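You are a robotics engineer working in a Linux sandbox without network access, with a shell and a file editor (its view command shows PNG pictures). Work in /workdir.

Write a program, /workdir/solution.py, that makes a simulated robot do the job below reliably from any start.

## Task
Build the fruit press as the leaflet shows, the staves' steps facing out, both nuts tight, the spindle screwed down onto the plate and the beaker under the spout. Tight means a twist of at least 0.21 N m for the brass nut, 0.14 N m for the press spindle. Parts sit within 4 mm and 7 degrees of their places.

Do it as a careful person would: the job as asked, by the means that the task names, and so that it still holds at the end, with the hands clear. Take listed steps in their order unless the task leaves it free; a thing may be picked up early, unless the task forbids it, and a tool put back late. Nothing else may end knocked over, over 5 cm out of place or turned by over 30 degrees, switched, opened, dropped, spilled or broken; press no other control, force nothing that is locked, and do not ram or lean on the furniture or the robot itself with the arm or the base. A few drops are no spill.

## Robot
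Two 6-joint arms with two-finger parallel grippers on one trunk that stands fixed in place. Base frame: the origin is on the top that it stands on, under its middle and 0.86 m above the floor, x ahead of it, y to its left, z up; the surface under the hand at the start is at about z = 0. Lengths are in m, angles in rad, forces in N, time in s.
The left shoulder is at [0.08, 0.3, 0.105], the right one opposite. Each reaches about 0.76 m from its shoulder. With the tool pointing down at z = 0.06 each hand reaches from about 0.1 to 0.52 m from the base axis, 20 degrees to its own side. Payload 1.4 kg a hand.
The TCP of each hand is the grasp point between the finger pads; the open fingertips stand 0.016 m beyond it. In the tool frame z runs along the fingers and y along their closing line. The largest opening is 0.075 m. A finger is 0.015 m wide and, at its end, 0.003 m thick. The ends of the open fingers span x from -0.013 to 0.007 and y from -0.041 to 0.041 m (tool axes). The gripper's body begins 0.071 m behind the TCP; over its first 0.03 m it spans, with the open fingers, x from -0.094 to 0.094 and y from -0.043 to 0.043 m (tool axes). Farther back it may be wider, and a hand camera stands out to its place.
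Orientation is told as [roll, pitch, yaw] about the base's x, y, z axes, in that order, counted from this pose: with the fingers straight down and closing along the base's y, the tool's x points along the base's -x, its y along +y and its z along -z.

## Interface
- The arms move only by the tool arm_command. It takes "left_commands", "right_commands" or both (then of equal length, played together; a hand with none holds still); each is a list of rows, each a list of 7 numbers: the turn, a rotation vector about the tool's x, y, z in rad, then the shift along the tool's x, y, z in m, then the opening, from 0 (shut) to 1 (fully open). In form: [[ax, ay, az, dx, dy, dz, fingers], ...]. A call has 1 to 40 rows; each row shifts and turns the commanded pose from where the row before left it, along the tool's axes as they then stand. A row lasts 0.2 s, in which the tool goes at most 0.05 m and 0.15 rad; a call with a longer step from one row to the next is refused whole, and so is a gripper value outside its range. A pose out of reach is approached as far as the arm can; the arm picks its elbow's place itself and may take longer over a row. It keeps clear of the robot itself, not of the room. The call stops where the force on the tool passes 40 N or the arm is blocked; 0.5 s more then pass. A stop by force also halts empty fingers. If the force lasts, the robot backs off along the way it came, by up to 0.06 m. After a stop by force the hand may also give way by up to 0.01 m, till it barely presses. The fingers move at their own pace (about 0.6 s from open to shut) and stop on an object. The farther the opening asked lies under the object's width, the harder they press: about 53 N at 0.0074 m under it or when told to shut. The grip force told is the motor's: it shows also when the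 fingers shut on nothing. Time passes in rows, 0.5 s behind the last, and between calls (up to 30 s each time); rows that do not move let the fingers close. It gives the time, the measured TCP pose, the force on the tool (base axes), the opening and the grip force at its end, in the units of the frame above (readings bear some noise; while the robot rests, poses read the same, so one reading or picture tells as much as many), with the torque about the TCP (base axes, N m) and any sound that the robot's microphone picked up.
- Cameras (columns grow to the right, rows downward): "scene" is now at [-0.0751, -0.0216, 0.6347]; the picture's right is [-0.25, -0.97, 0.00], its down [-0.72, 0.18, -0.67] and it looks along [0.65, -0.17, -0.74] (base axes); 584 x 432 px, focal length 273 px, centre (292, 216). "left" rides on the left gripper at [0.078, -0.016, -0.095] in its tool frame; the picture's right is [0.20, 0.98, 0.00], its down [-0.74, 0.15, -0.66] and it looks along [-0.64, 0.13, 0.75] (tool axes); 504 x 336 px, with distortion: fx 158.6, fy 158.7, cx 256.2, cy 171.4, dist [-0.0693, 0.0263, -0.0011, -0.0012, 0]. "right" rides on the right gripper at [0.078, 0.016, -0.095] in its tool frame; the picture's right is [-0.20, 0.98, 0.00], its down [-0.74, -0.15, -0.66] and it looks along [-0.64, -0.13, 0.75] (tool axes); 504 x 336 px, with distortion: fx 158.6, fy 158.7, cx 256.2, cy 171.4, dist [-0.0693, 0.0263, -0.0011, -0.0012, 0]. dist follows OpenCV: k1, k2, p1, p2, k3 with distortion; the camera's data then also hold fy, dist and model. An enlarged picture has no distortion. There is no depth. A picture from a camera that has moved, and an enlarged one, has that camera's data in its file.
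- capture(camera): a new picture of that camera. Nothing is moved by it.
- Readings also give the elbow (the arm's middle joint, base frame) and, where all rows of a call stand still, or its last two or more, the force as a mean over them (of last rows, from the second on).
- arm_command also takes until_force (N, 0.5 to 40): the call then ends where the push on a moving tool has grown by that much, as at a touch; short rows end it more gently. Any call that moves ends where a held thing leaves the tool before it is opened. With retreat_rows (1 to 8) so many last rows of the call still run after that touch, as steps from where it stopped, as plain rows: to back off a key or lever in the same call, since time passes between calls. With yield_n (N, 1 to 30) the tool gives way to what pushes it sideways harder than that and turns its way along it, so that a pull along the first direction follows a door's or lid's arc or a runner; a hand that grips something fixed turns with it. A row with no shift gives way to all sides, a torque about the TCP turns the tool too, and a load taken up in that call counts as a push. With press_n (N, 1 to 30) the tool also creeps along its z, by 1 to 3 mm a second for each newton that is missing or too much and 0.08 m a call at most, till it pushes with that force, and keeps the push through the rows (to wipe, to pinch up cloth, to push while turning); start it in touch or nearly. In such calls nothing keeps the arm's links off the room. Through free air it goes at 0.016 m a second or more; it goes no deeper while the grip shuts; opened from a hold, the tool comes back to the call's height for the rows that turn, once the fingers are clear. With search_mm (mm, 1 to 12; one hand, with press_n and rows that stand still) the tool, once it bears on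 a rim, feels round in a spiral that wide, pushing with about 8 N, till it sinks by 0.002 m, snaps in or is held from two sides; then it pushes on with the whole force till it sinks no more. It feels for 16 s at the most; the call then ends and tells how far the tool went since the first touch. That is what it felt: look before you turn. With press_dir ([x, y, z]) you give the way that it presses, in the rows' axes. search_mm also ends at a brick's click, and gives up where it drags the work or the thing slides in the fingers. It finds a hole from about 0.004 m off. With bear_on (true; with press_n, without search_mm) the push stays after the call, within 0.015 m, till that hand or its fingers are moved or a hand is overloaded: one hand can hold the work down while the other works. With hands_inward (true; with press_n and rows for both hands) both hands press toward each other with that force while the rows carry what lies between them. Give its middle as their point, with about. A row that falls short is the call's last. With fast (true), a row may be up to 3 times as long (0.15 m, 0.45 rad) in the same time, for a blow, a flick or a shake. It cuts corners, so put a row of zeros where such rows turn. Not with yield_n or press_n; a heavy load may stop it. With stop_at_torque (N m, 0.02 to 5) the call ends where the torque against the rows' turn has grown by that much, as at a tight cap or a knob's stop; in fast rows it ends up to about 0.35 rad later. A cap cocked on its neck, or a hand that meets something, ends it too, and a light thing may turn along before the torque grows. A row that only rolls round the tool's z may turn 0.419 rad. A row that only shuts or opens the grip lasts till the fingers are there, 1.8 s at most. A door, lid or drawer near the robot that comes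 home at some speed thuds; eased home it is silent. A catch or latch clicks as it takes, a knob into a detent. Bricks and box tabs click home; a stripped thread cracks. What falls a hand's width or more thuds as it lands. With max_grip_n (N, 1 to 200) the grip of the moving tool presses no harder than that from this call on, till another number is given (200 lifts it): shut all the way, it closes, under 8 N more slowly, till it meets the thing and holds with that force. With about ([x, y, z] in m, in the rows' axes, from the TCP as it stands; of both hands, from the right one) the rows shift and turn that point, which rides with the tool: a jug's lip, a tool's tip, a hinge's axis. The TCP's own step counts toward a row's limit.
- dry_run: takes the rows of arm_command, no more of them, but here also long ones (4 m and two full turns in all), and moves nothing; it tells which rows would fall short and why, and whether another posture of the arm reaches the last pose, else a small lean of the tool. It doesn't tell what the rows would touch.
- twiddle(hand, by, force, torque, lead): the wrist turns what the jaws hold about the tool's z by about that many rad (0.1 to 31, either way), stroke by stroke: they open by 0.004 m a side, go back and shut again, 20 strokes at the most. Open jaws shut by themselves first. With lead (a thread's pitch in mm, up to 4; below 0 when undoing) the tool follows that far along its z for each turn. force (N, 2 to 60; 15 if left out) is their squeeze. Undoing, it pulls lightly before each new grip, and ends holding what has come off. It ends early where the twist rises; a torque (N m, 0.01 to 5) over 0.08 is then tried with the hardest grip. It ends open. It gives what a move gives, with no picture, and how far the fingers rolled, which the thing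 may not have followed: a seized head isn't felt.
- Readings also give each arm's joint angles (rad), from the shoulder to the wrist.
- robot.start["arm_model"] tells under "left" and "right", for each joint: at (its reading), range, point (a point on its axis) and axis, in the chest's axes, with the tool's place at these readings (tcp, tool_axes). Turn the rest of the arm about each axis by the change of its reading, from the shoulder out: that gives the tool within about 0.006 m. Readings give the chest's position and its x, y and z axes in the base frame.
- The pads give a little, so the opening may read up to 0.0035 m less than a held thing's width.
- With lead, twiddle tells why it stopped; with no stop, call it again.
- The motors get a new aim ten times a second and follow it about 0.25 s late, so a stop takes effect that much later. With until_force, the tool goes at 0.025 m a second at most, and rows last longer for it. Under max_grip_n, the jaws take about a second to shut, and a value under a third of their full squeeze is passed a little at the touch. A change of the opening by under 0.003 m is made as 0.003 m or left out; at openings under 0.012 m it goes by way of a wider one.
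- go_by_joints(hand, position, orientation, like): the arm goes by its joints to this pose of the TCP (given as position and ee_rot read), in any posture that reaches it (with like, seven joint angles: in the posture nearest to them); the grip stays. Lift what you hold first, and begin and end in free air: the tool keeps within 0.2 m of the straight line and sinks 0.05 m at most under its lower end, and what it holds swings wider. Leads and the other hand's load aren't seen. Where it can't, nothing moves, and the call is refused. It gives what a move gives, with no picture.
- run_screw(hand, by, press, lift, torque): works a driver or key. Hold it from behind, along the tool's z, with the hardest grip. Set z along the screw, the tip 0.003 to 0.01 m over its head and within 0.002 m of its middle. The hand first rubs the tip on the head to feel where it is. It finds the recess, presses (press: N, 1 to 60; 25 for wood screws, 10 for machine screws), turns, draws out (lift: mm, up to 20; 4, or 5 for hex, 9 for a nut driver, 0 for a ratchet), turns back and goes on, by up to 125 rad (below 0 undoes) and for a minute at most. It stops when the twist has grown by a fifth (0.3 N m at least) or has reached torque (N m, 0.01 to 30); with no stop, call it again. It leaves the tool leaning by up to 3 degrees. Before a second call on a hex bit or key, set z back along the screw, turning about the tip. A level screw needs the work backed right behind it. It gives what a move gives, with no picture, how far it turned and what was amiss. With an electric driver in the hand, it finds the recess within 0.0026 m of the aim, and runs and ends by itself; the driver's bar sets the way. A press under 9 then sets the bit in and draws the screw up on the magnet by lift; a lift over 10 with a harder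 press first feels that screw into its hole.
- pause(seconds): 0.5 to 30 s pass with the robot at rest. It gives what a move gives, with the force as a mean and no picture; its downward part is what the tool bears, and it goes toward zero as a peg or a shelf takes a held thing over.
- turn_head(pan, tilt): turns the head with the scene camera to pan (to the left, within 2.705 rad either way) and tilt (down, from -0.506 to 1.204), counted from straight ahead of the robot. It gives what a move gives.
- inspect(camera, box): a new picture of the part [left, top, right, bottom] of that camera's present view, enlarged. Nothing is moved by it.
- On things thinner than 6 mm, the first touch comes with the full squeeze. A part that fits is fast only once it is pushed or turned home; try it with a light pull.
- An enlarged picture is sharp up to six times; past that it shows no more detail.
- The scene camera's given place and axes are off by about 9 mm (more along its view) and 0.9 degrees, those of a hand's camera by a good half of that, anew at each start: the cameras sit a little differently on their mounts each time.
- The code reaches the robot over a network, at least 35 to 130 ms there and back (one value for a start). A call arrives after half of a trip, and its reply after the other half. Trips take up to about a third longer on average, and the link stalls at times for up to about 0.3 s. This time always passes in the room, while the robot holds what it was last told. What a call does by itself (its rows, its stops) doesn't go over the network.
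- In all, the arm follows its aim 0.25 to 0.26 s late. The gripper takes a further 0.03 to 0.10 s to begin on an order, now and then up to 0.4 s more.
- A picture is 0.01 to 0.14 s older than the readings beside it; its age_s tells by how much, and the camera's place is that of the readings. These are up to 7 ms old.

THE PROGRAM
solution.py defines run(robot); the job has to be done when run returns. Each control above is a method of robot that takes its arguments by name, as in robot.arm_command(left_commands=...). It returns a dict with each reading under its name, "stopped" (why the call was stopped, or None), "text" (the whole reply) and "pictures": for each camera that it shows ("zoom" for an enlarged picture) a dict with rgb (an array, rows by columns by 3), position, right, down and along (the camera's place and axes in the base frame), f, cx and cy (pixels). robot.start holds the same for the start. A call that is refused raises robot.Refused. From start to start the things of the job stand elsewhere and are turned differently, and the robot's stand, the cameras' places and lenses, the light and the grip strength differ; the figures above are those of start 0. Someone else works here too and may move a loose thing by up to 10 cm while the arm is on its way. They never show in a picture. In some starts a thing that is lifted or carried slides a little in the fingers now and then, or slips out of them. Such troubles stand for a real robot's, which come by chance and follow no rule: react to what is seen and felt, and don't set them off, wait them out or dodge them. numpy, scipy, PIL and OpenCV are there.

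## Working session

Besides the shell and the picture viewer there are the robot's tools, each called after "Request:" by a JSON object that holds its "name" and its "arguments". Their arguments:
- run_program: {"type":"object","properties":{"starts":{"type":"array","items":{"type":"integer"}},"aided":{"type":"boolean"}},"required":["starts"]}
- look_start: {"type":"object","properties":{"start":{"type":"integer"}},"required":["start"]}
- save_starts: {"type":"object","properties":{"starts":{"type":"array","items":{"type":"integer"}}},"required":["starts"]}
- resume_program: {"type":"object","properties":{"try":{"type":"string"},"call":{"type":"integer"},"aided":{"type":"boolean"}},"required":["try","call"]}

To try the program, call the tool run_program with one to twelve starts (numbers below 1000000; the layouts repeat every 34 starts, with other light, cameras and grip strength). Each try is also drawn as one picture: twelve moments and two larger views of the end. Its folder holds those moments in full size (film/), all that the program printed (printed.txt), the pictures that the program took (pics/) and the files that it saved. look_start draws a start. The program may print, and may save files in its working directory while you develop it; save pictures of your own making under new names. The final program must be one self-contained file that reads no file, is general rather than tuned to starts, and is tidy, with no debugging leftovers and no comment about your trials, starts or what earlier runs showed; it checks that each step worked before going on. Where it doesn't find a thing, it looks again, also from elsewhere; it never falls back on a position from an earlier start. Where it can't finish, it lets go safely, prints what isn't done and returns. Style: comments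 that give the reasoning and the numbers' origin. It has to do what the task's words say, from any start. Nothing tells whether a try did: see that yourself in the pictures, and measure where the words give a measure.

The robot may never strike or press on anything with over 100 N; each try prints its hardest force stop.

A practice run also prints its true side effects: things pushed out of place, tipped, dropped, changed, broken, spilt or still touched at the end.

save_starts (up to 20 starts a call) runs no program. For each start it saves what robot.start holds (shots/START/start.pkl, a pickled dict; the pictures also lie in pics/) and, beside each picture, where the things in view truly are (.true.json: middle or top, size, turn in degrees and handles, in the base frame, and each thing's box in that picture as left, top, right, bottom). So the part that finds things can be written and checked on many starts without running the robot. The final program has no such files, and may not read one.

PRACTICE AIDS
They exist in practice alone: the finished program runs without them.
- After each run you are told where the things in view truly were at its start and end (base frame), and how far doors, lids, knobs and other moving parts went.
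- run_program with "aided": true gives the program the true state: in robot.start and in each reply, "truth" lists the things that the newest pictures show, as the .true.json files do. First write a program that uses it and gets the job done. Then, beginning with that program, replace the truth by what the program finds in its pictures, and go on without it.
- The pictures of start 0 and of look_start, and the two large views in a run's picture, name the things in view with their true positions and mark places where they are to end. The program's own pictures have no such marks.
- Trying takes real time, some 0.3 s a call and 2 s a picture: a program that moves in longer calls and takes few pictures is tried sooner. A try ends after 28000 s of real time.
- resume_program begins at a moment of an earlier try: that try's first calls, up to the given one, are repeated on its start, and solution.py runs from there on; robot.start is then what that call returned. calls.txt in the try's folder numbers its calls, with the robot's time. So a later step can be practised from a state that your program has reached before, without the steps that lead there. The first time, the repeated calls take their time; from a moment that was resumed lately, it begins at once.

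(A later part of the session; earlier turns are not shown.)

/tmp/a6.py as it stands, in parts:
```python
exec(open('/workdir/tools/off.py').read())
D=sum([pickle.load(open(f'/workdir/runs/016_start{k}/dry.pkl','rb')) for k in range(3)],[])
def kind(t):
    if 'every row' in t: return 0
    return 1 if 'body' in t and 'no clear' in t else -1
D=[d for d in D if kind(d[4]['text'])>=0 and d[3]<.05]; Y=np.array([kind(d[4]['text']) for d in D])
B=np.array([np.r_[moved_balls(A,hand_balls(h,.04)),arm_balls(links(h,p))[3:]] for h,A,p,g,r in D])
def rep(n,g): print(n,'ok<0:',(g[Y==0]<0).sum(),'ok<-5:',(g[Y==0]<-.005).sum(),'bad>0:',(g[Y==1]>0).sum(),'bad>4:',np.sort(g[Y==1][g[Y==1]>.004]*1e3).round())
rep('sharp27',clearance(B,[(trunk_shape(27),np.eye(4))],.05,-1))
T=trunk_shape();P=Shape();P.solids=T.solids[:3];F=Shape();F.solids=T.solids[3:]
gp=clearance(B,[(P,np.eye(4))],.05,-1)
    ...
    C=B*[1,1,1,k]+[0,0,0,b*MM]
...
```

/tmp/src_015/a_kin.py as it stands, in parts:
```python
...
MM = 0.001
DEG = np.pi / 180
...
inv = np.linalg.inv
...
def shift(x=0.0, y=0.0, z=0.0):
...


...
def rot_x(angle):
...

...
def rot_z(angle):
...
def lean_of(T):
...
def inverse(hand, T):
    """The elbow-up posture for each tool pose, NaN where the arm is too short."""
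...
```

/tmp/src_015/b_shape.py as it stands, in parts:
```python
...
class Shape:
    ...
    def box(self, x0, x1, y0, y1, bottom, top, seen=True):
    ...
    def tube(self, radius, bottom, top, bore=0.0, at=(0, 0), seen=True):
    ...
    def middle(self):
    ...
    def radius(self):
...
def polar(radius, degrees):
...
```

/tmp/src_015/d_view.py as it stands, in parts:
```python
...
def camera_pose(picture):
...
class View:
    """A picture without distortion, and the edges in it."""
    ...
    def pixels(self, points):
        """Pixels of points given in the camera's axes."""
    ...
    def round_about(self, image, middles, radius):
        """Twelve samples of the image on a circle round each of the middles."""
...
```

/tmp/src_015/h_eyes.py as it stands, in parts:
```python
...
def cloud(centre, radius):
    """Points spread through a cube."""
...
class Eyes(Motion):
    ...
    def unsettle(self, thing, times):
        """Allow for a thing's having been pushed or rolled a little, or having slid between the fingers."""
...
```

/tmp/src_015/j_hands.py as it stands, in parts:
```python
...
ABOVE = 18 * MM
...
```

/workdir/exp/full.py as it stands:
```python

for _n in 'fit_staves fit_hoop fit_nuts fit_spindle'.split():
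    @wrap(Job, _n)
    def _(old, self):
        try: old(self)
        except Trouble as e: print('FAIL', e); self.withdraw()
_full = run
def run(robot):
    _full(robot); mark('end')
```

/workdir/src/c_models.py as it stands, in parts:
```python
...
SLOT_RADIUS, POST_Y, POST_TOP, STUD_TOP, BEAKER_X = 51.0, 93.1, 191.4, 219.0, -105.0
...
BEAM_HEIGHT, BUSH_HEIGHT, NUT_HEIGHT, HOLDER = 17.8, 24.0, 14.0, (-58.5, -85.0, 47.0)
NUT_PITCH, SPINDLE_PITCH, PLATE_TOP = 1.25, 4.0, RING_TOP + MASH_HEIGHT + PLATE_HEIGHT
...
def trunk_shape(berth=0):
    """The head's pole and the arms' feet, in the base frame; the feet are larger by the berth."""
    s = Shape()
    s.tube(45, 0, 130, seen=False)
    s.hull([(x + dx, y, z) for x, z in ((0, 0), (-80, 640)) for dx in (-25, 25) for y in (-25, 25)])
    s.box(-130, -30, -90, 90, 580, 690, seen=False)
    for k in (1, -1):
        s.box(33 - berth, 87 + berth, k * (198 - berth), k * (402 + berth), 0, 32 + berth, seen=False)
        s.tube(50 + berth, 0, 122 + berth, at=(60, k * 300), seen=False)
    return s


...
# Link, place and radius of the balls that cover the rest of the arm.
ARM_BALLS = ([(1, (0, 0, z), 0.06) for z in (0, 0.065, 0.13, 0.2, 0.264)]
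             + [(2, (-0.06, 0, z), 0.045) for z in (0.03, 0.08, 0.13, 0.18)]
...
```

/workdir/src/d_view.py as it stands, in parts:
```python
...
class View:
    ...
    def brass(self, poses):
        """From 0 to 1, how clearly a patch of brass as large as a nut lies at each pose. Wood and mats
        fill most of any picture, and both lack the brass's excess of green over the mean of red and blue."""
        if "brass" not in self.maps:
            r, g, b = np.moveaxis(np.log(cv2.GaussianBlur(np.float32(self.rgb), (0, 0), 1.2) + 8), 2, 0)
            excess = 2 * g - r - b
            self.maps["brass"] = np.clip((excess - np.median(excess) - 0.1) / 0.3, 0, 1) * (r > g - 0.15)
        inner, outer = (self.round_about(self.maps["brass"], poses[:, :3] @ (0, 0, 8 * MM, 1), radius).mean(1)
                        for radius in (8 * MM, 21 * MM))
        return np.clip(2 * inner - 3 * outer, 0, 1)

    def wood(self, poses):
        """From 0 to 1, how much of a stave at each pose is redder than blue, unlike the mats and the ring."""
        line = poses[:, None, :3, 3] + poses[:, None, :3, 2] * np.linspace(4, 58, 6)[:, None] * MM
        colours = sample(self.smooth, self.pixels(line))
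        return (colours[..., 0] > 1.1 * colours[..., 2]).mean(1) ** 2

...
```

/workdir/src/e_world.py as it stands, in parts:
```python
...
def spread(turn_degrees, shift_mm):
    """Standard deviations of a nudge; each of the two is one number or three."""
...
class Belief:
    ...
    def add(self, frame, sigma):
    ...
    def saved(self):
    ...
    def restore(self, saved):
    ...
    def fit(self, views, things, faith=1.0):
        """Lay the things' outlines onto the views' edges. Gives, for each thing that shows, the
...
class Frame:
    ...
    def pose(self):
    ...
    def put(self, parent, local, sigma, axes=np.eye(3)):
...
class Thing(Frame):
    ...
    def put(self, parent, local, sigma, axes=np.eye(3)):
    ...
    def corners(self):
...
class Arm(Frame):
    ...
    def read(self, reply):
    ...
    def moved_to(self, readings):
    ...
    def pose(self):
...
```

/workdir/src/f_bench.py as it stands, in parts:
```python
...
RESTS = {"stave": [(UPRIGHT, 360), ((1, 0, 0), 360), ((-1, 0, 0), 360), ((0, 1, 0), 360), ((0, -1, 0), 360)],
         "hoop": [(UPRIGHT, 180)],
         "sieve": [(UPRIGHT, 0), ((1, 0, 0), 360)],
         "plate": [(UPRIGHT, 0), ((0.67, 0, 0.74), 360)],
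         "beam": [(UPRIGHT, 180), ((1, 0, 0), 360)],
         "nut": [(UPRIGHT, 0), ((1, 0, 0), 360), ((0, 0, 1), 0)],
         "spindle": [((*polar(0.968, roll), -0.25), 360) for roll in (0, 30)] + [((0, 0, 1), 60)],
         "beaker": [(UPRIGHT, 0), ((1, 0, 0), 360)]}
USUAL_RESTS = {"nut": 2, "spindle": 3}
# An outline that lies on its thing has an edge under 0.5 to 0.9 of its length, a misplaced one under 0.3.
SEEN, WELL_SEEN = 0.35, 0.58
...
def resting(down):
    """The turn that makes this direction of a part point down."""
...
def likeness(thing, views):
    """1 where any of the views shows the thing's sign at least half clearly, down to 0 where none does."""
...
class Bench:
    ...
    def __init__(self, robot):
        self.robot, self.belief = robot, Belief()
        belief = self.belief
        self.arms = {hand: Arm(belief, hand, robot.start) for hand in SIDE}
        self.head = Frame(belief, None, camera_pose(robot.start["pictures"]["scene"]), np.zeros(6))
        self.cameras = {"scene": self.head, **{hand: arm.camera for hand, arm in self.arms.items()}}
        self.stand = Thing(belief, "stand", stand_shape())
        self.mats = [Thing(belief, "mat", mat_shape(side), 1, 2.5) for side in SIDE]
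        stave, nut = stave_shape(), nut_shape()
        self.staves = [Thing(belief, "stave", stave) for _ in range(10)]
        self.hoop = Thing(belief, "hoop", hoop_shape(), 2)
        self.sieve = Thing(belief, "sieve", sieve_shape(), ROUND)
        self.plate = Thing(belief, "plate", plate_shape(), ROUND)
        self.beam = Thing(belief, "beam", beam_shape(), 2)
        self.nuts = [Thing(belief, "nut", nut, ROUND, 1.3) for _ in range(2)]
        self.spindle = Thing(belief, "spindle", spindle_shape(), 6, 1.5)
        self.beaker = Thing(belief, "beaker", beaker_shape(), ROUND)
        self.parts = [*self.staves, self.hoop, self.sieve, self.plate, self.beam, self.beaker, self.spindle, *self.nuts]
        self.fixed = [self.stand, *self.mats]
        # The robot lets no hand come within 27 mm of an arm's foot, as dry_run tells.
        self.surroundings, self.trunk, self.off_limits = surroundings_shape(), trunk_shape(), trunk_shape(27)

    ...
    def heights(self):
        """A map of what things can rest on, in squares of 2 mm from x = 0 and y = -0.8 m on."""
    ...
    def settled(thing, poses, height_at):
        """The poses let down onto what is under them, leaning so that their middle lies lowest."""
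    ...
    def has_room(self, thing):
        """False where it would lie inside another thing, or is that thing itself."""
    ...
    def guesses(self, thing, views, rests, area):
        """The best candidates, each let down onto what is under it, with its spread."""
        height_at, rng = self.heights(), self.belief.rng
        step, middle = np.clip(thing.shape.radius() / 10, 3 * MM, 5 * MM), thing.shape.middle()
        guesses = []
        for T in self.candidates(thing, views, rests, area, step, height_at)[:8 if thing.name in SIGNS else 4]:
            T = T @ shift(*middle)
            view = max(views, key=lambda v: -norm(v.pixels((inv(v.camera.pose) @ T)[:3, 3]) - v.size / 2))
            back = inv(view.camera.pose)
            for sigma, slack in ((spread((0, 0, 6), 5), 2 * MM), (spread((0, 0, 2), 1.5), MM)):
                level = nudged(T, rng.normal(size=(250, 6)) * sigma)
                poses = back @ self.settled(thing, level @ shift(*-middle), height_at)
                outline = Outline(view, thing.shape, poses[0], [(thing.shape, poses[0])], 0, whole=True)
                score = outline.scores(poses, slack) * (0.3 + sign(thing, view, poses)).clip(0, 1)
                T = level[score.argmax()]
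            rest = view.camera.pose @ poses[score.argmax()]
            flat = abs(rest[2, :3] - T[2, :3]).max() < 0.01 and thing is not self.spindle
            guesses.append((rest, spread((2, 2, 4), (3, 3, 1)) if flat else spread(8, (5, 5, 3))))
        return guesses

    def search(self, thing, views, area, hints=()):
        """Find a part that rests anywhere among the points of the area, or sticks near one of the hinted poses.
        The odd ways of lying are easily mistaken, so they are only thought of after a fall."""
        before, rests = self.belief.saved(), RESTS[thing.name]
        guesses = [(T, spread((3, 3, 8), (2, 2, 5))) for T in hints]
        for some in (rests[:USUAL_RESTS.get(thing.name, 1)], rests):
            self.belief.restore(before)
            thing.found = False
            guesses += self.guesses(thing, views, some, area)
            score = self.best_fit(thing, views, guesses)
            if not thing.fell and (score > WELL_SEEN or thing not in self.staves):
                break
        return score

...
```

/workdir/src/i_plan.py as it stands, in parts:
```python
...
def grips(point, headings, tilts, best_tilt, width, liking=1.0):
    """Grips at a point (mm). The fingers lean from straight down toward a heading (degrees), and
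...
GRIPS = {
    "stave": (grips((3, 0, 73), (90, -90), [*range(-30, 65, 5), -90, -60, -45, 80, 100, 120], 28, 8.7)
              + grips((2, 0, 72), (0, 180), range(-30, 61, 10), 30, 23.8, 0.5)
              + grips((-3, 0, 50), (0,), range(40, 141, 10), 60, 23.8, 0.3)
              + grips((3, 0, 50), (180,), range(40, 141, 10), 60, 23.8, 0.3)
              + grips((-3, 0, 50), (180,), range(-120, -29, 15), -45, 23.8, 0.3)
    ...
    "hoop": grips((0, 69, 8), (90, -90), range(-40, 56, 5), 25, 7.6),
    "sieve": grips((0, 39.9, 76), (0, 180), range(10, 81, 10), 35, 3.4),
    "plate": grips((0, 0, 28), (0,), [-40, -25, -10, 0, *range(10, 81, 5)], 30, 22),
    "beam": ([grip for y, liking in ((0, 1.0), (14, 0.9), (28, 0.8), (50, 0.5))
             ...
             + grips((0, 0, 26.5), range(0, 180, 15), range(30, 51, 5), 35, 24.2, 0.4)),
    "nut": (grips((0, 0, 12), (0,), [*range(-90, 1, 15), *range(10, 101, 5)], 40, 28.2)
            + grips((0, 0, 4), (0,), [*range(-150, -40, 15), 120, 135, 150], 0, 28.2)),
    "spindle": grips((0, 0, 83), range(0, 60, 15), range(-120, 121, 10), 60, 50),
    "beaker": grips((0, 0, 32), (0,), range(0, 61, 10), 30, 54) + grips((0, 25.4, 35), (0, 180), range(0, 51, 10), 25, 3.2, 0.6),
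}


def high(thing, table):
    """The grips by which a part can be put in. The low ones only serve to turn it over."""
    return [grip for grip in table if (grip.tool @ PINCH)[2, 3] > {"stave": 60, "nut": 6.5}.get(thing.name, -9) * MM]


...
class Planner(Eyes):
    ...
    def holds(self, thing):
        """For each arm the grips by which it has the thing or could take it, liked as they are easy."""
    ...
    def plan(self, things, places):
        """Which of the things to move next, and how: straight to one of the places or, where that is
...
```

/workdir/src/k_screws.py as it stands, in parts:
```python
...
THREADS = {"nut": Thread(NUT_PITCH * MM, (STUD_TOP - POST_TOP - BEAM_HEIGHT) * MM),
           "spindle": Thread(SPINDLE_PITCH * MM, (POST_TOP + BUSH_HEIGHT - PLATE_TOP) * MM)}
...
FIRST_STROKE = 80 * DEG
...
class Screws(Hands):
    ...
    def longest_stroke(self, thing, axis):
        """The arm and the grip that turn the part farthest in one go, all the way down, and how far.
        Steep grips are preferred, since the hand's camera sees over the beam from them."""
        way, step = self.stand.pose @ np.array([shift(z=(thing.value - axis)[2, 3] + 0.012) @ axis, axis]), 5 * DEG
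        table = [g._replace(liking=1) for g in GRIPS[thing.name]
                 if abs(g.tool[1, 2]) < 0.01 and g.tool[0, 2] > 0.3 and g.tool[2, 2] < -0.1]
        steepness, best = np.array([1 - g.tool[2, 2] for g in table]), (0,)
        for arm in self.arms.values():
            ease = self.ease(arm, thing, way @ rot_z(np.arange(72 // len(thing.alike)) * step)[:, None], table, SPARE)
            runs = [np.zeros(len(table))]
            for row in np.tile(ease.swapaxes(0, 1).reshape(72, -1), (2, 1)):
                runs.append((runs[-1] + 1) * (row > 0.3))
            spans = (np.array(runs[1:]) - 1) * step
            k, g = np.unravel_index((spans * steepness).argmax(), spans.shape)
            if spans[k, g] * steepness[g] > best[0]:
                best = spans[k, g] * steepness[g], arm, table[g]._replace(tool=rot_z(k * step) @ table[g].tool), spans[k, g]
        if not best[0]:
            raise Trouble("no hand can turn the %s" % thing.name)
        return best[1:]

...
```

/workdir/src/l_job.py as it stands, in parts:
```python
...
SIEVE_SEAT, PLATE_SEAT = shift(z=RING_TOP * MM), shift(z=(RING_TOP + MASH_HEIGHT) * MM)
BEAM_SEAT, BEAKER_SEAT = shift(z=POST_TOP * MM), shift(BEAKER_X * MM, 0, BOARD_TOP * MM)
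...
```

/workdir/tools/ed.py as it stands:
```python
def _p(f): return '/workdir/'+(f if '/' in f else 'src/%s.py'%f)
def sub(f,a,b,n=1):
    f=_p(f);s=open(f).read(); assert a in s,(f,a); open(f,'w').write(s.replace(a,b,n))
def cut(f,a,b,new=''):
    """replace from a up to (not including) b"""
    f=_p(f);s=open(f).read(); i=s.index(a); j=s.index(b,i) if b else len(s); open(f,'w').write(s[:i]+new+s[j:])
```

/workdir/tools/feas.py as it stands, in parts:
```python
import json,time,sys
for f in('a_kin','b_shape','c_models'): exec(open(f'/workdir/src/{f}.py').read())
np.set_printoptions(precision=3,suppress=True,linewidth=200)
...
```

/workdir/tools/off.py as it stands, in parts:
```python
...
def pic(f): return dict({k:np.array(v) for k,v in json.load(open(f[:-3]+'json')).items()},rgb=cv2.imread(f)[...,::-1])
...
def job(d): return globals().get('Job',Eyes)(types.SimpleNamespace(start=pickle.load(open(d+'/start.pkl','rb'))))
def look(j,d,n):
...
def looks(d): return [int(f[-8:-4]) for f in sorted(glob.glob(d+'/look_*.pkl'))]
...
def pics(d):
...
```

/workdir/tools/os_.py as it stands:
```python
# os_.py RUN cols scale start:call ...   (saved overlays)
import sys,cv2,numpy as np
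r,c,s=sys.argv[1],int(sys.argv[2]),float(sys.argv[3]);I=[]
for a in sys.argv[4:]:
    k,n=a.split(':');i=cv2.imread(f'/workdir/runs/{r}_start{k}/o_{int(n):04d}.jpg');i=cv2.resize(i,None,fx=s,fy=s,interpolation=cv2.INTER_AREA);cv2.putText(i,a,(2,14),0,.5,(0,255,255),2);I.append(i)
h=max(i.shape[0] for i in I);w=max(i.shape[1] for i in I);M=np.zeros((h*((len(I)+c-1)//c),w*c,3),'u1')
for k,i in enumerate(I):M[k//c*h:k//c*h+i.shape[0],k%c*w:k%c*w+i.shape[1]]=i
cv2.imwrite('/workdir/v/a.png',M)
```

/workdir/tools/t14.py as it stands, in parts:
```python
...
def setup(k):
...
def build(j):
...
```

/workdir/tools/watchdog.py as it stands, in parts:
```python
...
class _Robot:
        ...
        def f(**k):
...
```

```bash
cd /workdir; cat > /tmp/e3.py <<'E'
exec(open('tools/ed.py').read())
sub('c_models','''        s.box(33 - berth, 87 + berth, k * (198 - berth), k * (402 + berth), 0, 32 + berth, seen=False)
        s.tube(50 + berth, 0, 122 + berth, at=(60, k * 300), seen=False)
''','''        s.box(35 - berth, 85 + berth, k * (199 - berth), k * (401 + berth), 0, 34 + berth, seen=False)
        s.tube(50 + berth, 0, 90, at=(60, k * 300), seen=False)
        s.tube(50 + berth / 2, 0, 128 + berth, at=(60, k * 300), seen=False)
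''')
sub('f_bench','within 27 mm','within 25 mm');sub('f_bench','trunk_shape(27)','trunk_shape(25)')
sub('i_plan','[-40, -25, -10, 0, *range(10, 81, 5)]','range(-45, 81, 5)')
sub('i_plan','[*range(-90, 1, 15), *range(10, 101, 5)]','[-120, -105, -90, -75, -60, *range(-45, 101, 5), 115, 125]')
sub('i_plan','grips((0, 0, 32), (0,), range(0, 61, 10), 30, 54) + grips((0, 25.4, 35), (0, 180), range(0, 51, 10), 25, 3.2, 0.6),','''(grips((0, 0, 32), (0,), range(-40, 61, 10), 30, 54)
               + grips((0, 25.4, 35), (0, 180), range(-40, 51, 10), 25, 3.2, 0.6)),''')
sub('i_plan','(0, 180), range(10, 81, 10), 35, 3.4','(0, 180), range(-20, 81, 10), 35, 3.4')
E
python /tmp/e3.py; sed -i 's/trunk_shape(27)/trunk_shape(25)/; /^T=trunk/,$d' /tmp/a6.py; python /tmp/a6.py
cat > tools/t42.py <<'E'
from t14 import *
import time,sys
rng=np.random.default_rng(1);z=spread(0,0)
J={k:setup(k) for k in (3,0,11)}
def way(t):
    if t.name in THREADS:
        m=shift(z=THREADS[t.name].length);return [shift(z=ABOVE)@m,*(m@rot_z(np.linspace(0,-FIRST_STROKE,5))),m]
    return [shift(z=.037),np.eye(4)]
for name,r,n in eval(sys.argv[1]):
  o=[];t0=time.time()
  for i in range(200):
    if len(o)>=n: break
    j=J[(3,0,11)[i%3]];build(j);j.beam.put(j.stand,BEAM_SEAT,z);j.beam.found=name!='plate'
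    t=j.nuts[0] if name=='nut' else getattr(j,name);t.found=False;t.parent=None
    p=np.r_[np.add((.08,-.3),polar(rng.uniform(.1,.17),rng.uniform(-75,80))),0]
    L=resting(RESTS[name][r][0])@shift(*-t.shape.middle())
    t.put(None,j.settled(t,(shift(*p)@rot_z(rng.uniform(0,7))@L)[None],j.heights())[0],z)
    if not j.has_room(t): t.found=False;continue
    seat={'nut':shift(0,-POST_Y*MM,(POST_TOP+BEAM_HEIGHT)*MM),'spindle':shift(z=PLATE_TOP*MM),'plate':PLATE_SEAT}[name]
    try: _,m=j.plan([t],j.stand.pose@seat@np.array(way(t))[None]);o.append('%s%d'%('sh'[m.home],np.ceil(m.score*100)))
    except Trouble: o.append('NO(%d,%d:%d)'%(*p[:2]*1e3,sum(map(len,j.holds(t).values()))))
    t.found=False
  print(name,r,*o,round(time.time()-t0),flush=True)
E
cd tools; OMP_NUM_THREADS=1 timeout 280 python t42.py "[('nut',0,16),('nut',1,14),('nut',2,4)]" & OMP_NUM_THREADS=1 timeout 280 python t42.py "[('plate',0,10),('spindle',0,16),('spindle',1,10),('spindle',2,4)]"; wait
```

```text
sharp27 ok<0: 157 ok<-5: 54 bad>0: 43 bad>4: [ 4.  4.  4.  5.  6.  6.  6.  6.  6.  7.  7.  8.  8.  9.  9. 10. 11. 11. 12. 18. 21.]
plate 0 s72 h93 h20 h86 h22 h76 h77 h82 h92 h21 10
spindle 0 h57 h90 NO(147,-212:0) h89 s9 h87 h55 h62 h22 h76 s9 s61 NO(146,-443:0) s8 NO(162,-356:0) NO(178,-257:0) 23
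spindle 1 s6 h93 s10 h67 s1 h70 NO(158,-374:0) h67 s71 h41 13
nut 0 s52 h87 s50 h36 h31 s13 h71 NO(156,-391:2) h83 NO(225,-247:0) s55 s59 h76 s59 s44 h84 49
spindle 2 NO(228,-293:0) NO(179,-389:0) NO(172,-201:0) NO(232,-282:0) 17
nut 1 NO(113,-414:0) h57 s9 h92 s7 h59 s18 s7 s10 s20 NO(227,-237:0) h67 h28 NO(165,-422:0) 69
nut 2 NO(194,-239:3) NO(160,-184:3) NO(158,-374:0) NO(189,-354:1) 58
```

```bash
cd /workdir; cat > /tmp/e4.py <<'E'
exec(open('tools/ed.py').read())
sub('i_plan','''120, 135, 150], 0, 28.2)),
    "spindle": grips((0, 0, 83), range(0, 60, 15), range(-120, 121, 10), 60, 50),
''','''120, 135, 150], 0, 28.2)
            + [grip._replace(tool=rot_x(np.pi / 2) @ grip.tool) for grip in grips((0, 7, 7), (0, 180), (0,), 0, 14, 0.3)]),
    "spindle": (grips((0, 0, 83), range(0, 60, 15), range(-120, 121, 10), 60, 50)
                + grips((0, 0, 54), range(0, 60, 15), [-150, -130, -115, -100, -85, -70, -55, -40], 0, 11, 0.5)
                + grips((0, 0, 54), range(0, 60, 15), [150, 130, 115, 100, 85, 70, 55, 40], 0, 11, 0.5)),
''')
sub('i_plan','{"stave": 60, "nut": 6.5}','{"stave": 60, "nut": 8, "spindle": 70}')
sub('k_screws','for g in GRIPS[thing.name]\n','for g in high(thing, GRIPS[thing.name])\n')
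sub('tools/t42.py','if not j.has_room(t):','if not j.has_room(t) or j.heights()(cloud(p,t.shape.radius()+.008)).max()>.02:')
sub('tools/t42.py','rng.uniform(.1,.17)','rng.uniform(.1,.24)')
E
python /tmp/e4.py; cd tools; OMP_NUM_THREADS=1 timeout 280 python t42.py "[('nut',0,16),('nut',1,16)]" & OMP_NUM_THREADS=1 timeout 280 python t42.py "[('spindle',0,20),('spindle',1,10),('spindle',2,6),('nut',2,4)]"; wait
```

```text
spindle 0 h76 s28 s6 h57 s72 h90 s4 h61 h89 h65 s2 h26 h91 s23 h66 h20 h54 h74 h94 h87 10
nut 0 h42 h92 s49 h85 h51 h88 h73 h84 s55 s65 h84 h41 s61 h87 h82 h83 19
spindle 1 h82 h53 NO(197,-335:0) h54 s8 s69 h84 s27 NO(193,-462:0) s53 27
nut 1 h90 s14 h59 s26 s14 s9 s36 h49 h60 s12 s14 h21 s24 s12 h33 s22 31
spindle 2 NO(230,-314:10) NO(163,-379:8) s2 NO(205,-412:11) NO(197,-175:13) NO(309,-351:12) 31
nut 2 NO(203,-480:0) NO(202,-330:0) NO(238,-199:3) NO(219,-333:3) 59
```

```bash
cd /workdir; cat > /tmp/e5.py <<'E'
exec(open('tools/ed.py').read())
cut('i_plan','                + grips((0, 0, 54), range(0, 60, 15), [-150','    "beaker"','''                + [grip for z in (25, 54) for side in (1, -1)
                   for grip in grips((0, 0, z), range(0, 60, 15), side * np.arange(40, 141, 10), 0, 11, z / 100)]),
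''')
E
python /tmp/e5.py; cd tools; OMP_NUM_THREADS=1 timeout 280 python t42.py "[('spindle',2,5),('spindle',1,20)]" &
cd /workdir; for a in "19 80 110" "17 125 131" "35 118 124"; do set -- $a; echo "== $1"; awk -v a=$2 -v b=$3 '$1>=a && $1<=b' runs/015_start$1/log.txt | grep -E "nut|TROUBLE" | cut -d' ' -f1,3- | sed -E 's/  +/ /g' | cut -c1-120; done; wait
```

```text
== 19
88 SEARCH nut 15 0.64 [ 212.3 -350.2 0.1] lean 3
88 SEARCH nut 15 0.43 [ 246.2 -285.2 8.3] lean 26
97 SEARCH nut 2 0.55 [ 212.2 -350.5 -0.6] lean 3
99 look r nut 0.64/109 | [ 0.1 0.3 -0. 0.3 -0.4 0. ]
102 SEARCH nut 2 0.38 [ 247. -286.6 6. ] lean 24
104 look r nut 0.42/110 | [-0.1 0.6 -0.1 -0.2 -0.7 -0.1]
== 17
129 look s MISSING nut 0.64/79 | [-0. 0. 0. -0. 0. -0.]
== 35
119 look r nut 0.65/113 | [ 0.9 1.8 -0.1 0.2 0.8 -0.7]
122 look s MISSING nut 0.67/89 | [-0. -0. 0. 0. 0. -0.]
spindle 2 NO(132,-136:37) s5 NO(157,-230:9) s1 s1 25
spindle 1 h88 NO(173,-444:0) h84 h78 s54 h77 h19 h73 h82 h75 h31 h69 h58 s11 s14 s9 s8 s74 h32 h85 33
```

```bash
cd /workdir; for d in runs/015_*; do echo -n "${d##*start}: "; grep MISSING $d/log.txt | awk '{printf "%s:%s:%s:%s ", $1,$4,substr($6,1,3),$7}' | cut -c1-420; echo; done; python tools/os_.py 015 2 0.7 17:129 35:122 19:88 19:101
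```

```text
11: 
12: 243:sl:sta:0.20/166 245:sl:sta:0.15/193 855:lr:sta:0.43/123 1074:s:sta:0.43/44 1121:l:sta:0.44/66 1187:l:sta:0.44/67 1311:l:sta:0.27/120 1840:s:spi:0.29/120 

15: 130:s:bea:0.32/278 877:r:bea:0.42/237 886:s:nut:0.37/12 912:r:nut:0.36/110 1069:l:bea:0.29/222 

16: 
17: 129:s:nut:0.64/79 179:s:nut:0.63/77 185:r:nut:0.61/111 239:s:nut:0.64/82 286:s:nut:0.64/79 320:s:nut:0.63/81 363:s:nut:0.64/80 369:r:nut:0.52/112 439:s:nut:0.67/78 483:s:nut:0.66/80 528:s:nut:0.64/79 534:r:nut:0.49/117 601:s:nut:0.64/80 645:s:nut:0.67/81 689:s:nut:0.64/81 726:s:nut:0.64/79 732:r:nut:0.61/102 815:s:nut:0.65/79 860:s:nut:0.63/80 950:s:spi:0.26/89 951:s:nut:0.63/80 1000:s:nut:0.59/80 1021:s:nut:0.67/82 

18: 
19: 
2: 405:l:sta:0.37/95 840:r:sta:0.27/100 1066:l:sta:0.43/85 1068:sl:sta:0.28/142 1939:r:nut:0.32/129 1940:r:nut:0.39/118 2192:r:spi:0.42/128 2194:sr:spi:0.17/156 

3: 61:r:sie:0.18/323 154:s:nut:0.30/89 220:s:nut:0.26/85 283:s:nut:0.17/100 320:s:nut:0.26/84 363:s:nut:0.08/81 431:s:nut:0.12/85 436:r:nut:0.48/96 548:s:nut:0.25/88 627:s:nut:0.25/90 659:s:nut:0.27/91 745:s:nut:0.21/90 1116:s:nut:0.25/84 1141:s:nut:0.30/80 1158:s:nut:0.24/87 1182:s:nut:0.19/97 1218:s:nut:0.23/86 

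35: 122:s:nut:0.67/89 155:s:nut:0.66/91 198:s:nut:0.68/92 241:s:nut:0.65/88 279:s:spi:0.30/111 280:s:nut:0.65/90 336:s:nut:0.67/90 377:s:nut:0.68/90 426:s:nut:0.68/90 480:s:nut:0.69/89 531:s:nut:0.70/88 574:s:nut:0.66/87 610:s:nut:0.67/90 662:s:nut:0.68/87 700:s:nut:0.70/89 754:s:nut:0.70/90 821:s:nut:0.71/90 868:s:nut:0.68/91 912:s:nut:0.65/87 984:s:nut:0.67/91 993:r:nut:0.18/122 994:r:nut:0.14/135 1001:r:nut:0.48/113 
[ WARN:0@0.016] global loadsave.cpp:275 findDecoder imread_('/workdir/runs/015_start19/o_0088.jpg'): can't open/read file: check file path/integrity
Traceback (most recent call last):
  File "/workdir/tools/os_.py", line 5, in <module>
    k,n=a.split(':');i=cv2.imread(f'/workdir/runs/{r}_start{k}/o_{int(n):04d}.jpg');i=cv2.resize(i,None,fx=s,fy=s,interpolation=cv2.INTER_AREA);cv2.putText(i,a,(2,14),0,.5,(0,255,255),2);I.append(i)
                                                                                      ~~~~~~~~~~^^^^^^^^^^^^^^^^^^^^^^^^^^^^^^^^^^^^^^^^^^^^^^^
cv2.error: OpenCV(4.12.0) /io/opencv/modules/imgproc/src/resize.cpp:4208: error: (-215:Assertion failed) !ssize.empty() in function 'resize'
```

View /workdir/v/a.png

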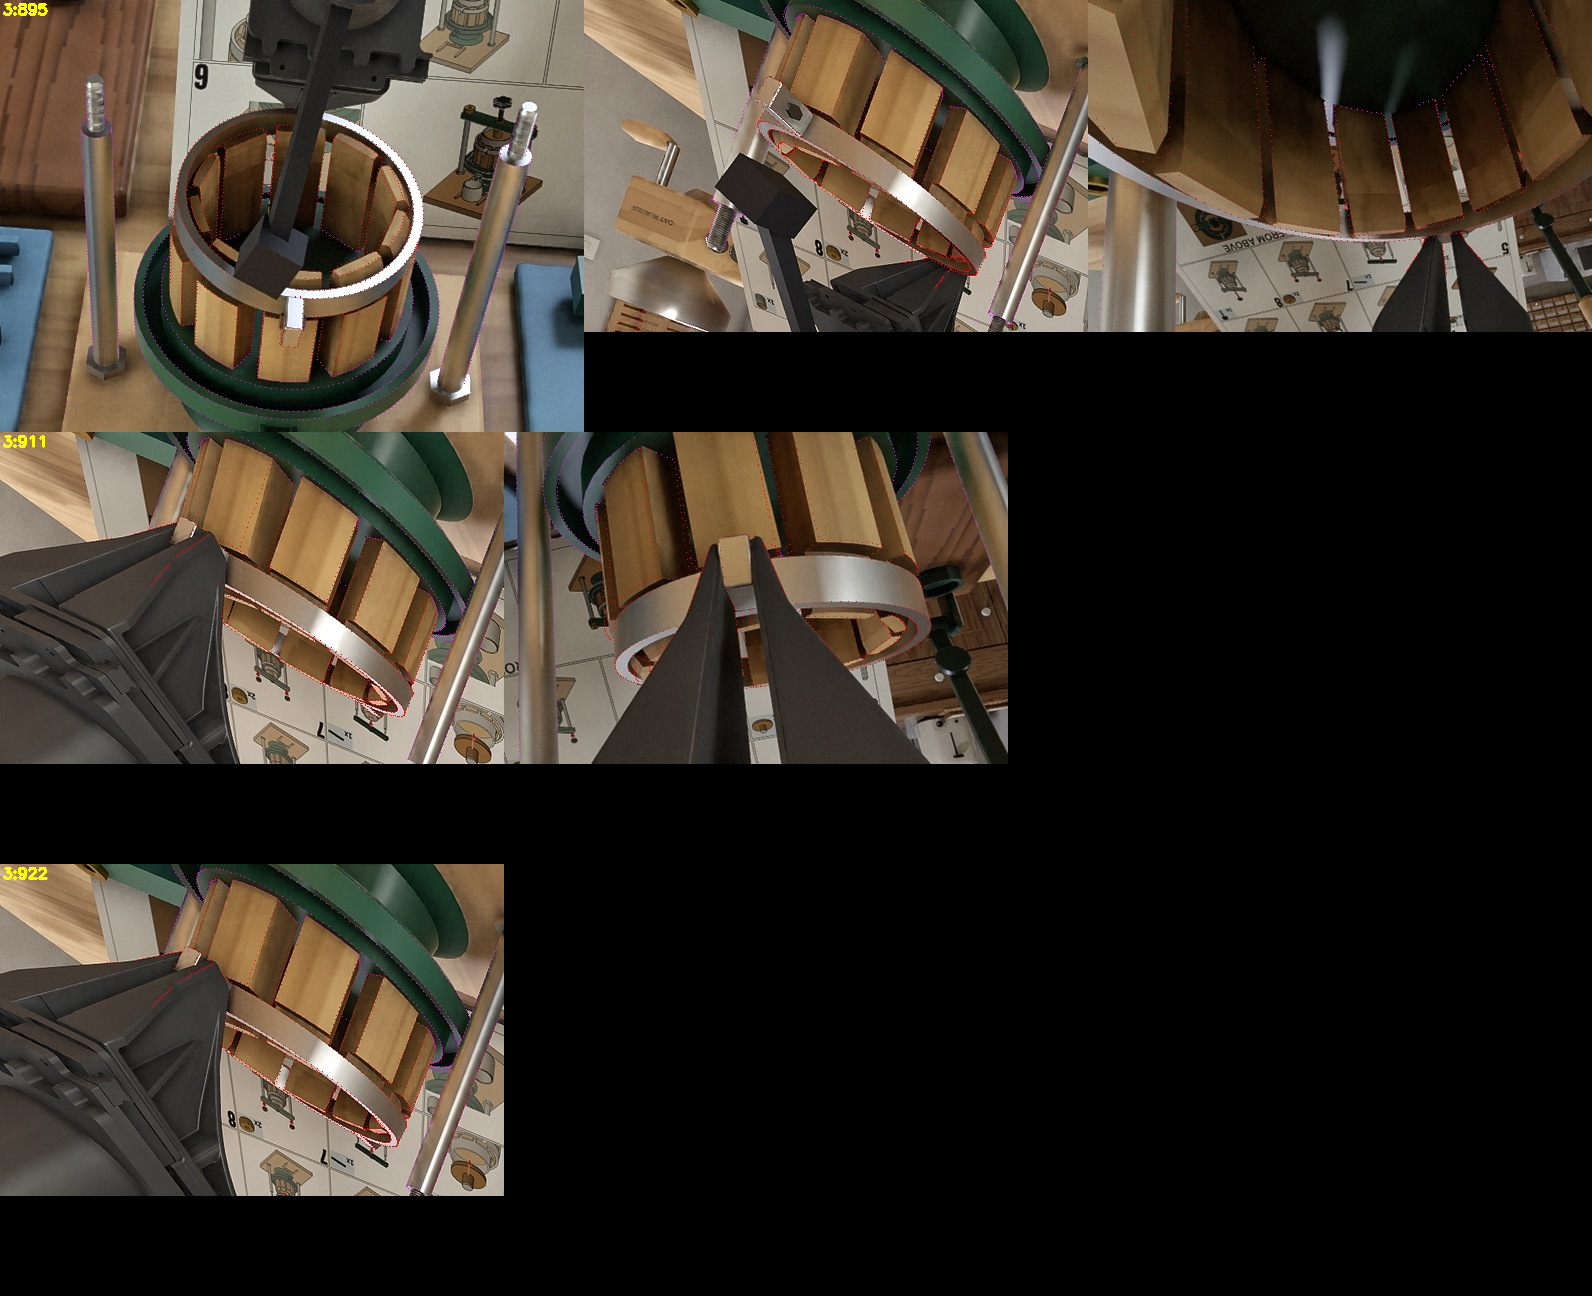

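```bash
cd /workdir; cat > /tmp/a9.py <<'E'
exec(open('/workdir/tools/off.py').read())
np.set_printoptions(precision=2,suppress=True,linewidth=200)
I=[];rng=np.random.default_rng(0)
for s,ns in ((17,(129,185,369,534)),(35,(122,1001)),(3,(436,)),(19,(99,104)),(15,(912,))):
  d=f'/workdir/runs/015_start{s}'; j=job(d)
  for n in ns:
    V,W,O=look(j,d,n); t=W[0]; b=j.belief.saved(); f=j.belief.fit(V,[t]); v=V[-1]; T=(inv(v.camera.pose)@t.pose)[None]; L=likeness(t,V); m=T[:,:3]@(0,0,.008,1)
    c=v.pixels(m)[0]; r=.035*v.f/m[0,2]
    crop=lambda im: cv2.resize(cv2.getRectSubPix(im,(int(2*r),)*2,tuple(map(float,c))),(150,150))
    I.append(np.vstack([crop(v.rgb[...,::-1].copy()),crop(np.uint8(np.dstack([v.maps['brass']*255]*3)))]))
    ph=[]
    for k in range(5):
        j.belief.restore(b); t.value=shift(*polar(.036,72*k))@t.value; j.unsettle(t,1); g=j.belief.fit(V,[t],.05).get(t,(0,0))
        if g[1]>60: ph.append(g[0])
    print(s,n,np.array([f[t][0],L,v.round_about(v.maps['brass'],m,.008).mean(),v.round_about(v.maps['brass'],m,.021).mean()]),np.median(v.round_about(v.smooth,m,.008)[0],0).round(),np.array(ph))
cv2.imwrite('/workdir/v/a.png',np.hstack(I))
E
OMP_NUM_THREADS=1 timeout 300 python /tmp/a9.py
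```

```text
17 129 [0.5  0.14 0.04 0.  ] [246. 242. 196.] [0.07 0.07 0.16 0.05 0.05]
17 185 [0.51 0.49 0.12 0.  ] [235. 227. 174.] [0.06 0.07 0.06 0.09]
17 369 [0.5  0.05 0.01 0.  ] [253. 254. 230.] [0.06 0.1  0.08 0.08]
17 534 [0.47 0.03 0.01 0.  ] [251. 249. 212.] [0.06 0.08 0.08 0.08]
35 122 [0.58 0.5  0.13 0.  ] [250. 228. 167.] [0.15 0.16 0.2  0.08]
35 1001 [0.45 0.31 0.08 0.  ] [255. 255. 221.] [0.04 0.09 0.04 0.06 0.08]
3 436 [0.47 0.   0.22 0.19] [158. 149. 123.] [0.4  0.09 0.06 0.29]Traceback (most recent call last):
  File "/tmp/a9.py", line 15, in <module>
    print(s,n,np.array([f[t][0],L,v.round_about(v.maps['brass'],m,.008).mean(),v.round_about(v.maps['brass'],m,.021).mean()]),np.median(v.round_about(v.smooth,m,.008)[0],0).round(),np.array(ph))
                        ~^^^
KeyError: <__main__.Thing object at 0x7fd3ab29d700>
```

View /workdir/v/a.png

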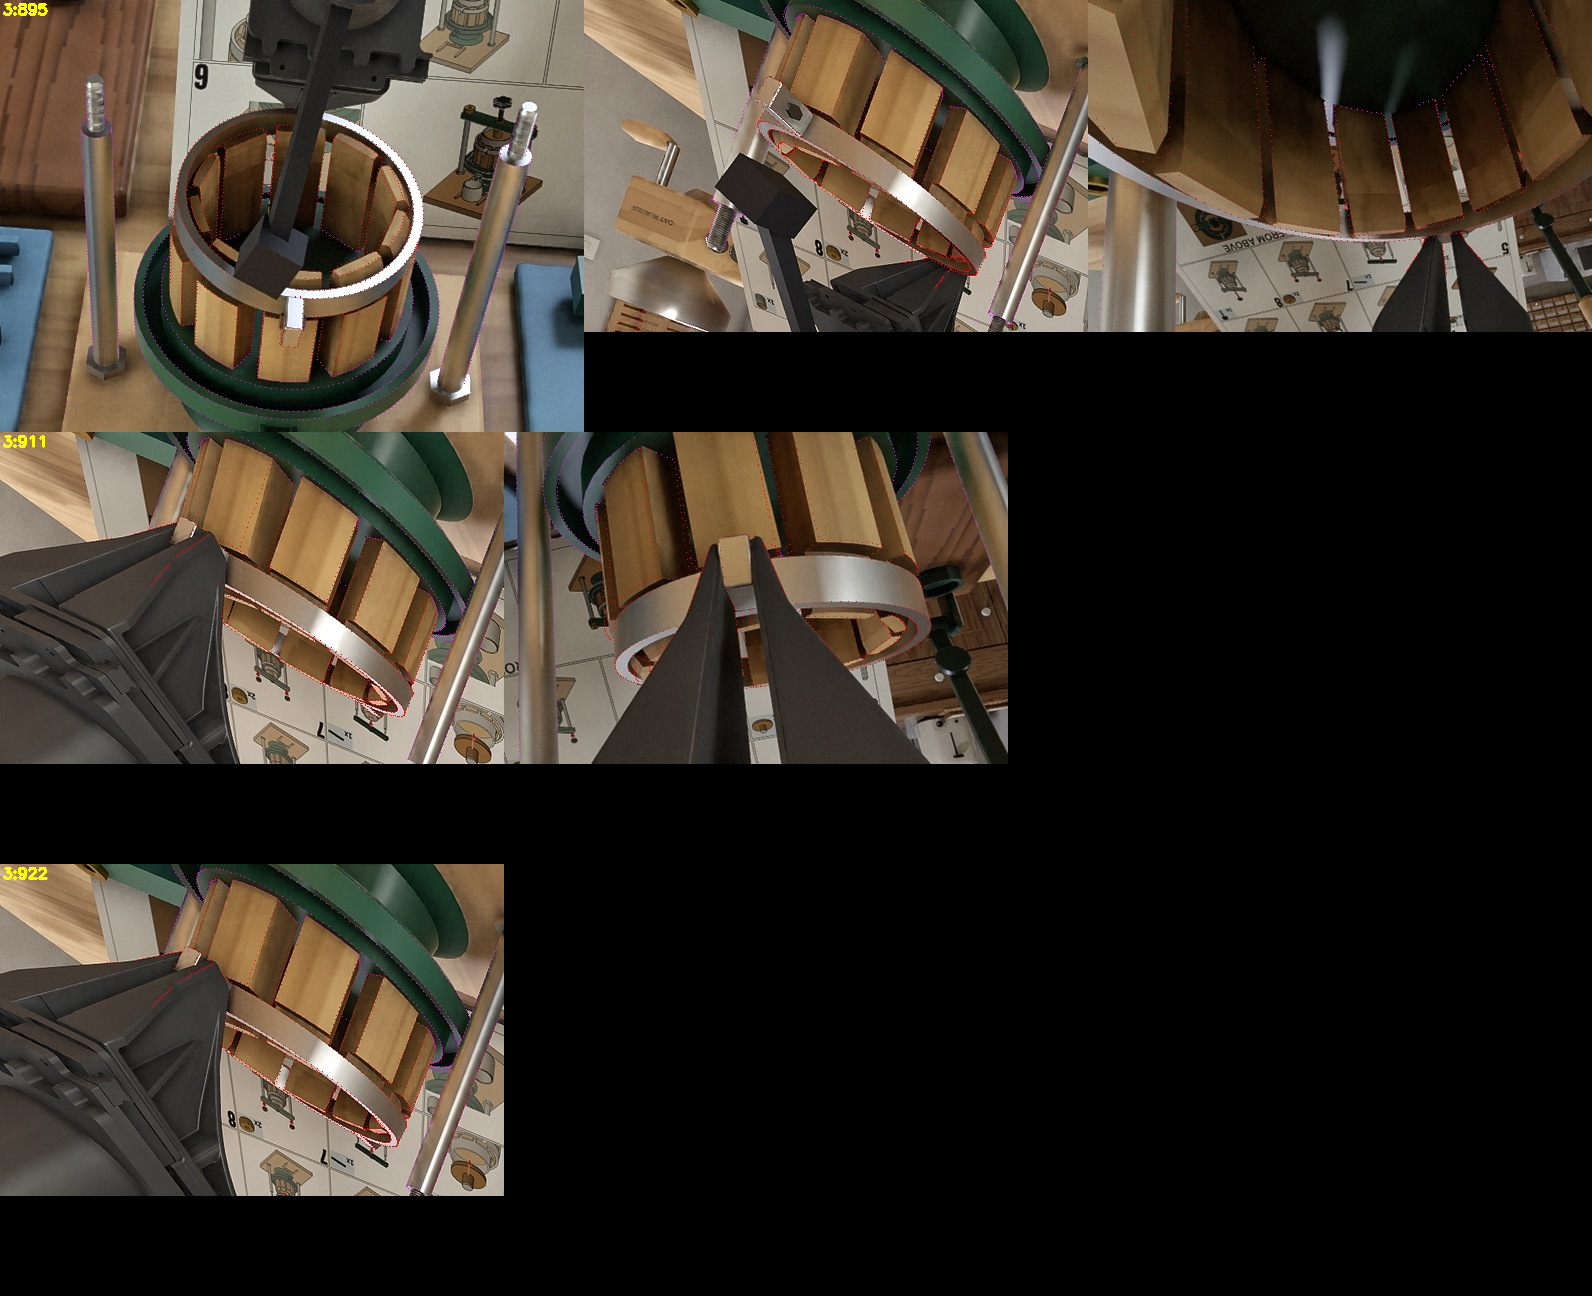

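```bash
cd /workdir; cat > /tmp/e6.py <<'E'
exec(open('tools/ed.py').read())
cut('d_view','''            self.maps["brass"] = np.clip''','    def wood','''            self.maps["brass"] = np.dstack([np.clip((excess - np.median(excess) - 0.1) / 0.3, 0, 1) * (r > g - 0.15),
                                            (np.minimum(r, g) > np.log(223)) & (g > b + 0.05)])
        inner, outer = (self.round_about(self.maps["brass"], poses[:, :3] @ (0, 0, 8 * MM, 1), radius).mean(1)
                        for radius in (8 * MM, 21 * MM))
        return np.clip(2 * inner - 3 * outer, 0, 1).max(1)

''')
sub('d_view','''over the mean of red and blue."""''','''over the mean of red and blue.
        Where it mirrors a lamp, it is a yellowish white instead."""''')
sub('c_models','[(1, (0, 0, z), 0.06) for z in (0, 0.065, 0.13, 0.2, 0.264)]','[(1, (0, 0, z), 0.047 if z < 0.1 else 0.06) for z in (0, 0.06, 0.13, 0.2, 0.264)]')
sub('f_bench','''USUAL_RESTS = {"nut": 2, "spindle": 3}
''','''# A nut may also stand propped against a mat's edge.
USUAL_RESTS = {"nut": [*RESTS["nut"][:2], ((1, 0, -0.9), 360)], "spindle": RESTS["spindle"]}
''')
sub('f_bench','rests[:USUAL_RESTS.get(thing.name, 1)]','USUAL_RESTS.get(thing.name, rests[:1])')
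sub('f_bench','''            flat = abs(rest[2, :3] - T[2, :3]).max() < 0.01 and thing is not self.spindle
''','''            flat = abs(rest[2, :3]).max() > 0.9999
''')
E
python /tmp/e6.py; grep -n USUAL_RESTS src/*.py | cut -c1-60; cat > tools/t43.py <<'E'
from off import *
import time
# nut search at each first 'examine' of run 015: state of the following look, the two pictures before the SEARCH line
for d in sorted(glob.glob('/workdir/runs/015_*')):
    j=job(d);o=[];t0=time.time()
    for l in [l.split() for l in open(d+'/log.txt') if 'SEARCH nut 2 ' in l][:2]:
        c=int(l[0]);n=min(k for k in looks(d) if k>c);V,W,O=look(j,d,n);t=W[0]
        if t.name!='nut': continue
        vis=t in j.belief.fit(V,[t],.001);V,W,O=look(j,d,n);a=[a for a in j.arms.values() if a.camera is V[-1].camera]
        if not a: continue
        a=a[0];p=pic(pics(d)[c]);a.moved_to(inverse(a.hand,camera_pose(p)@inv(a.mount)))
        V=[View(pic(pics(d)[c-1]),j.head),View(p,a.camera)];s=j.search(t,V,cloud(t.corners().mean(0),.025))
        o.append('%s/%s -> %.2f/%.0f %s'%(l[5],l[-1],s,lean_of(t.pose)/DEG,'' if vis else 'HIDDEN'))
    print(d[-2:],*o,round(time.time()-t0),flush=True)
E
cd tools; OMP_NUM_THREADS=1 timeout 400 python t43.py
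```

```text
src/f_bench.py:15:USUAL_RESTS = {"nut": [*RESTS["nut"][:2], 
src/f_bench.py:200:        for some in (USUAL_RESTS.get(thin
11 0.49/34 -> 0.52/36  0.48/49 -> 0.60/54  2
12 0.53/91 -> 0.63/91  0.56/3 -> 0.55/4  1
15 0.53/3 -> 0.57/3  0.30/80 -> 0.00/68  1
16 0.56/3 -> 0.54/3  0.57/2 -> 0.59/2  1
17 0.50/3 -> 0.49/10  0.51/3 -> 0.55/4  1
18 0.57/3 -> 0.55/3  1
19 0.55/3 -> 0.54/1  0.38/24 -> 0.57/62  2
t2 0.14/90 -> 0.00/3  0.00/90 -> 0.00/2  0
t3 0.54/2 -> 0.56/2  0.47/1 -> 0.61/32  1
35 0.48/3 -> 0.49/6  0.00/0 -> 0.00/2  1
```

```bash
cd /workdir/tools; rm -f ../v/a.png; sed -e "s#015_\*#015_start[13]*#" -e "s/^        o.append(/        if d[-2:] in ('t3','19','17','11'):\n            for v in V:\n                im=v.rgb[...,::-1].copy();m=apply(inv(v.camera.pose),t.corners().mean(0));r=int(.028*v.f\/m[2])\n                c0=v.pixels(m);z=100\/r;im=cv2.resize(cv2.getRectSubPix(im,(2*r,2*r),tuple(map(float,c0))),(200,200))\n                for O,_,_ in j.belief.sights([v],[t],0):\n                    for u in np.rint((O.uv-c0)*z+99.5).astype(int).clip(0,199): im[u[1],u[0]]=(0,0,255)\n                I.append(im)\n        o.append(/" -e "s/^import time/import time;I=[]/" t43.py > t44.py; echo "cv2.imwrite('/workdir/v/a.png',np.vstack([np.hstack(I[:8]),np.hstack(I[8:16])]))" >> t44.py; OMP_NUM_THREADS=1 timeout 200 python t44.py >/dev/null; ls -la ../v/a.png
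```

```text
-rw-r--r-- 1 agent agent 756899 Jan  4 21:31 ../v/a.png
```

View /workdir/v/a.png

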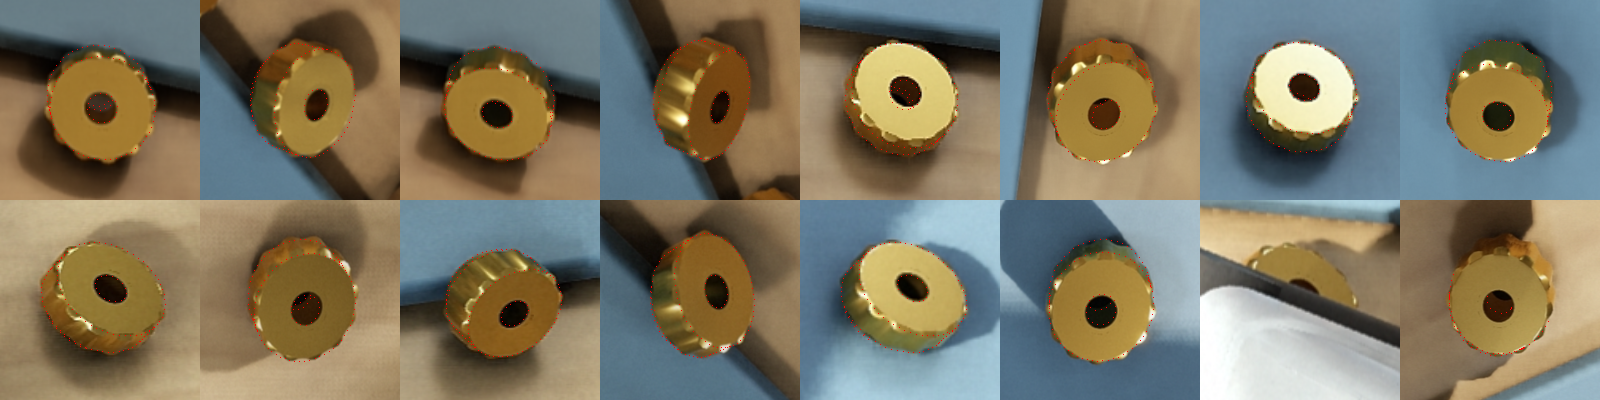

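```bash
cd /workdir; cat > /tmp/e7.py <<'E'
exec(open('tools/ed.py').read())
cut('f_bench','            flat = abs(rest[2, :3]).max() > 0.9999','    def search','''            if abs(rest[2, :3]).max() > 0.9999:
                guesses.append((rest, spread((2, 2, 4), (3, 3, 1))))
            elif thing not in self.nuts or np.ptp(height_at(cloud(T[:3, 3], 0.012))) > MM:
                guesses.append((rest, spread(8, (5, 5, 3))))
        return guesses

''')
E
python /tmp/e7.py
python tools/build.py exp/full.py 7000; (cd tools; OMP_NUM_THREADS=1 timeout 200 python t43.py | grep -E "^(t3|17|19|11)") & OMP_NUM_THREADS=1 timeout 500 python tools/mock.py 1 2>&1 | tail -8; wait; grep -c anchor /tmp/mock/log.txt; grep TROUBLE /tmp/mock/log.txt | cut -d' ' -f3- | sort | uniq -c
```

```text
1 no furniture False
Gave up: the stand is not to be seen. Not done: finding the parts, staves, hoop, sieve, plate, beam, nuts, spindle, beaker, last look.
6.895958662033081
11 0.49/34 -> 0.52/36  0.48/49 -> 0.60/54  1
17 0.50/3 -> 0.50/2  0.51/3 -> 0.51/3  1
19 0.55/3 -> 0.54/1  0.38/24 -> 0.55/62  1
t3 0.54/2 -> 0.56/2  0.47/1 -> 0.34/1  1
0
      6 TROUBLE the stand is not to be seen
```

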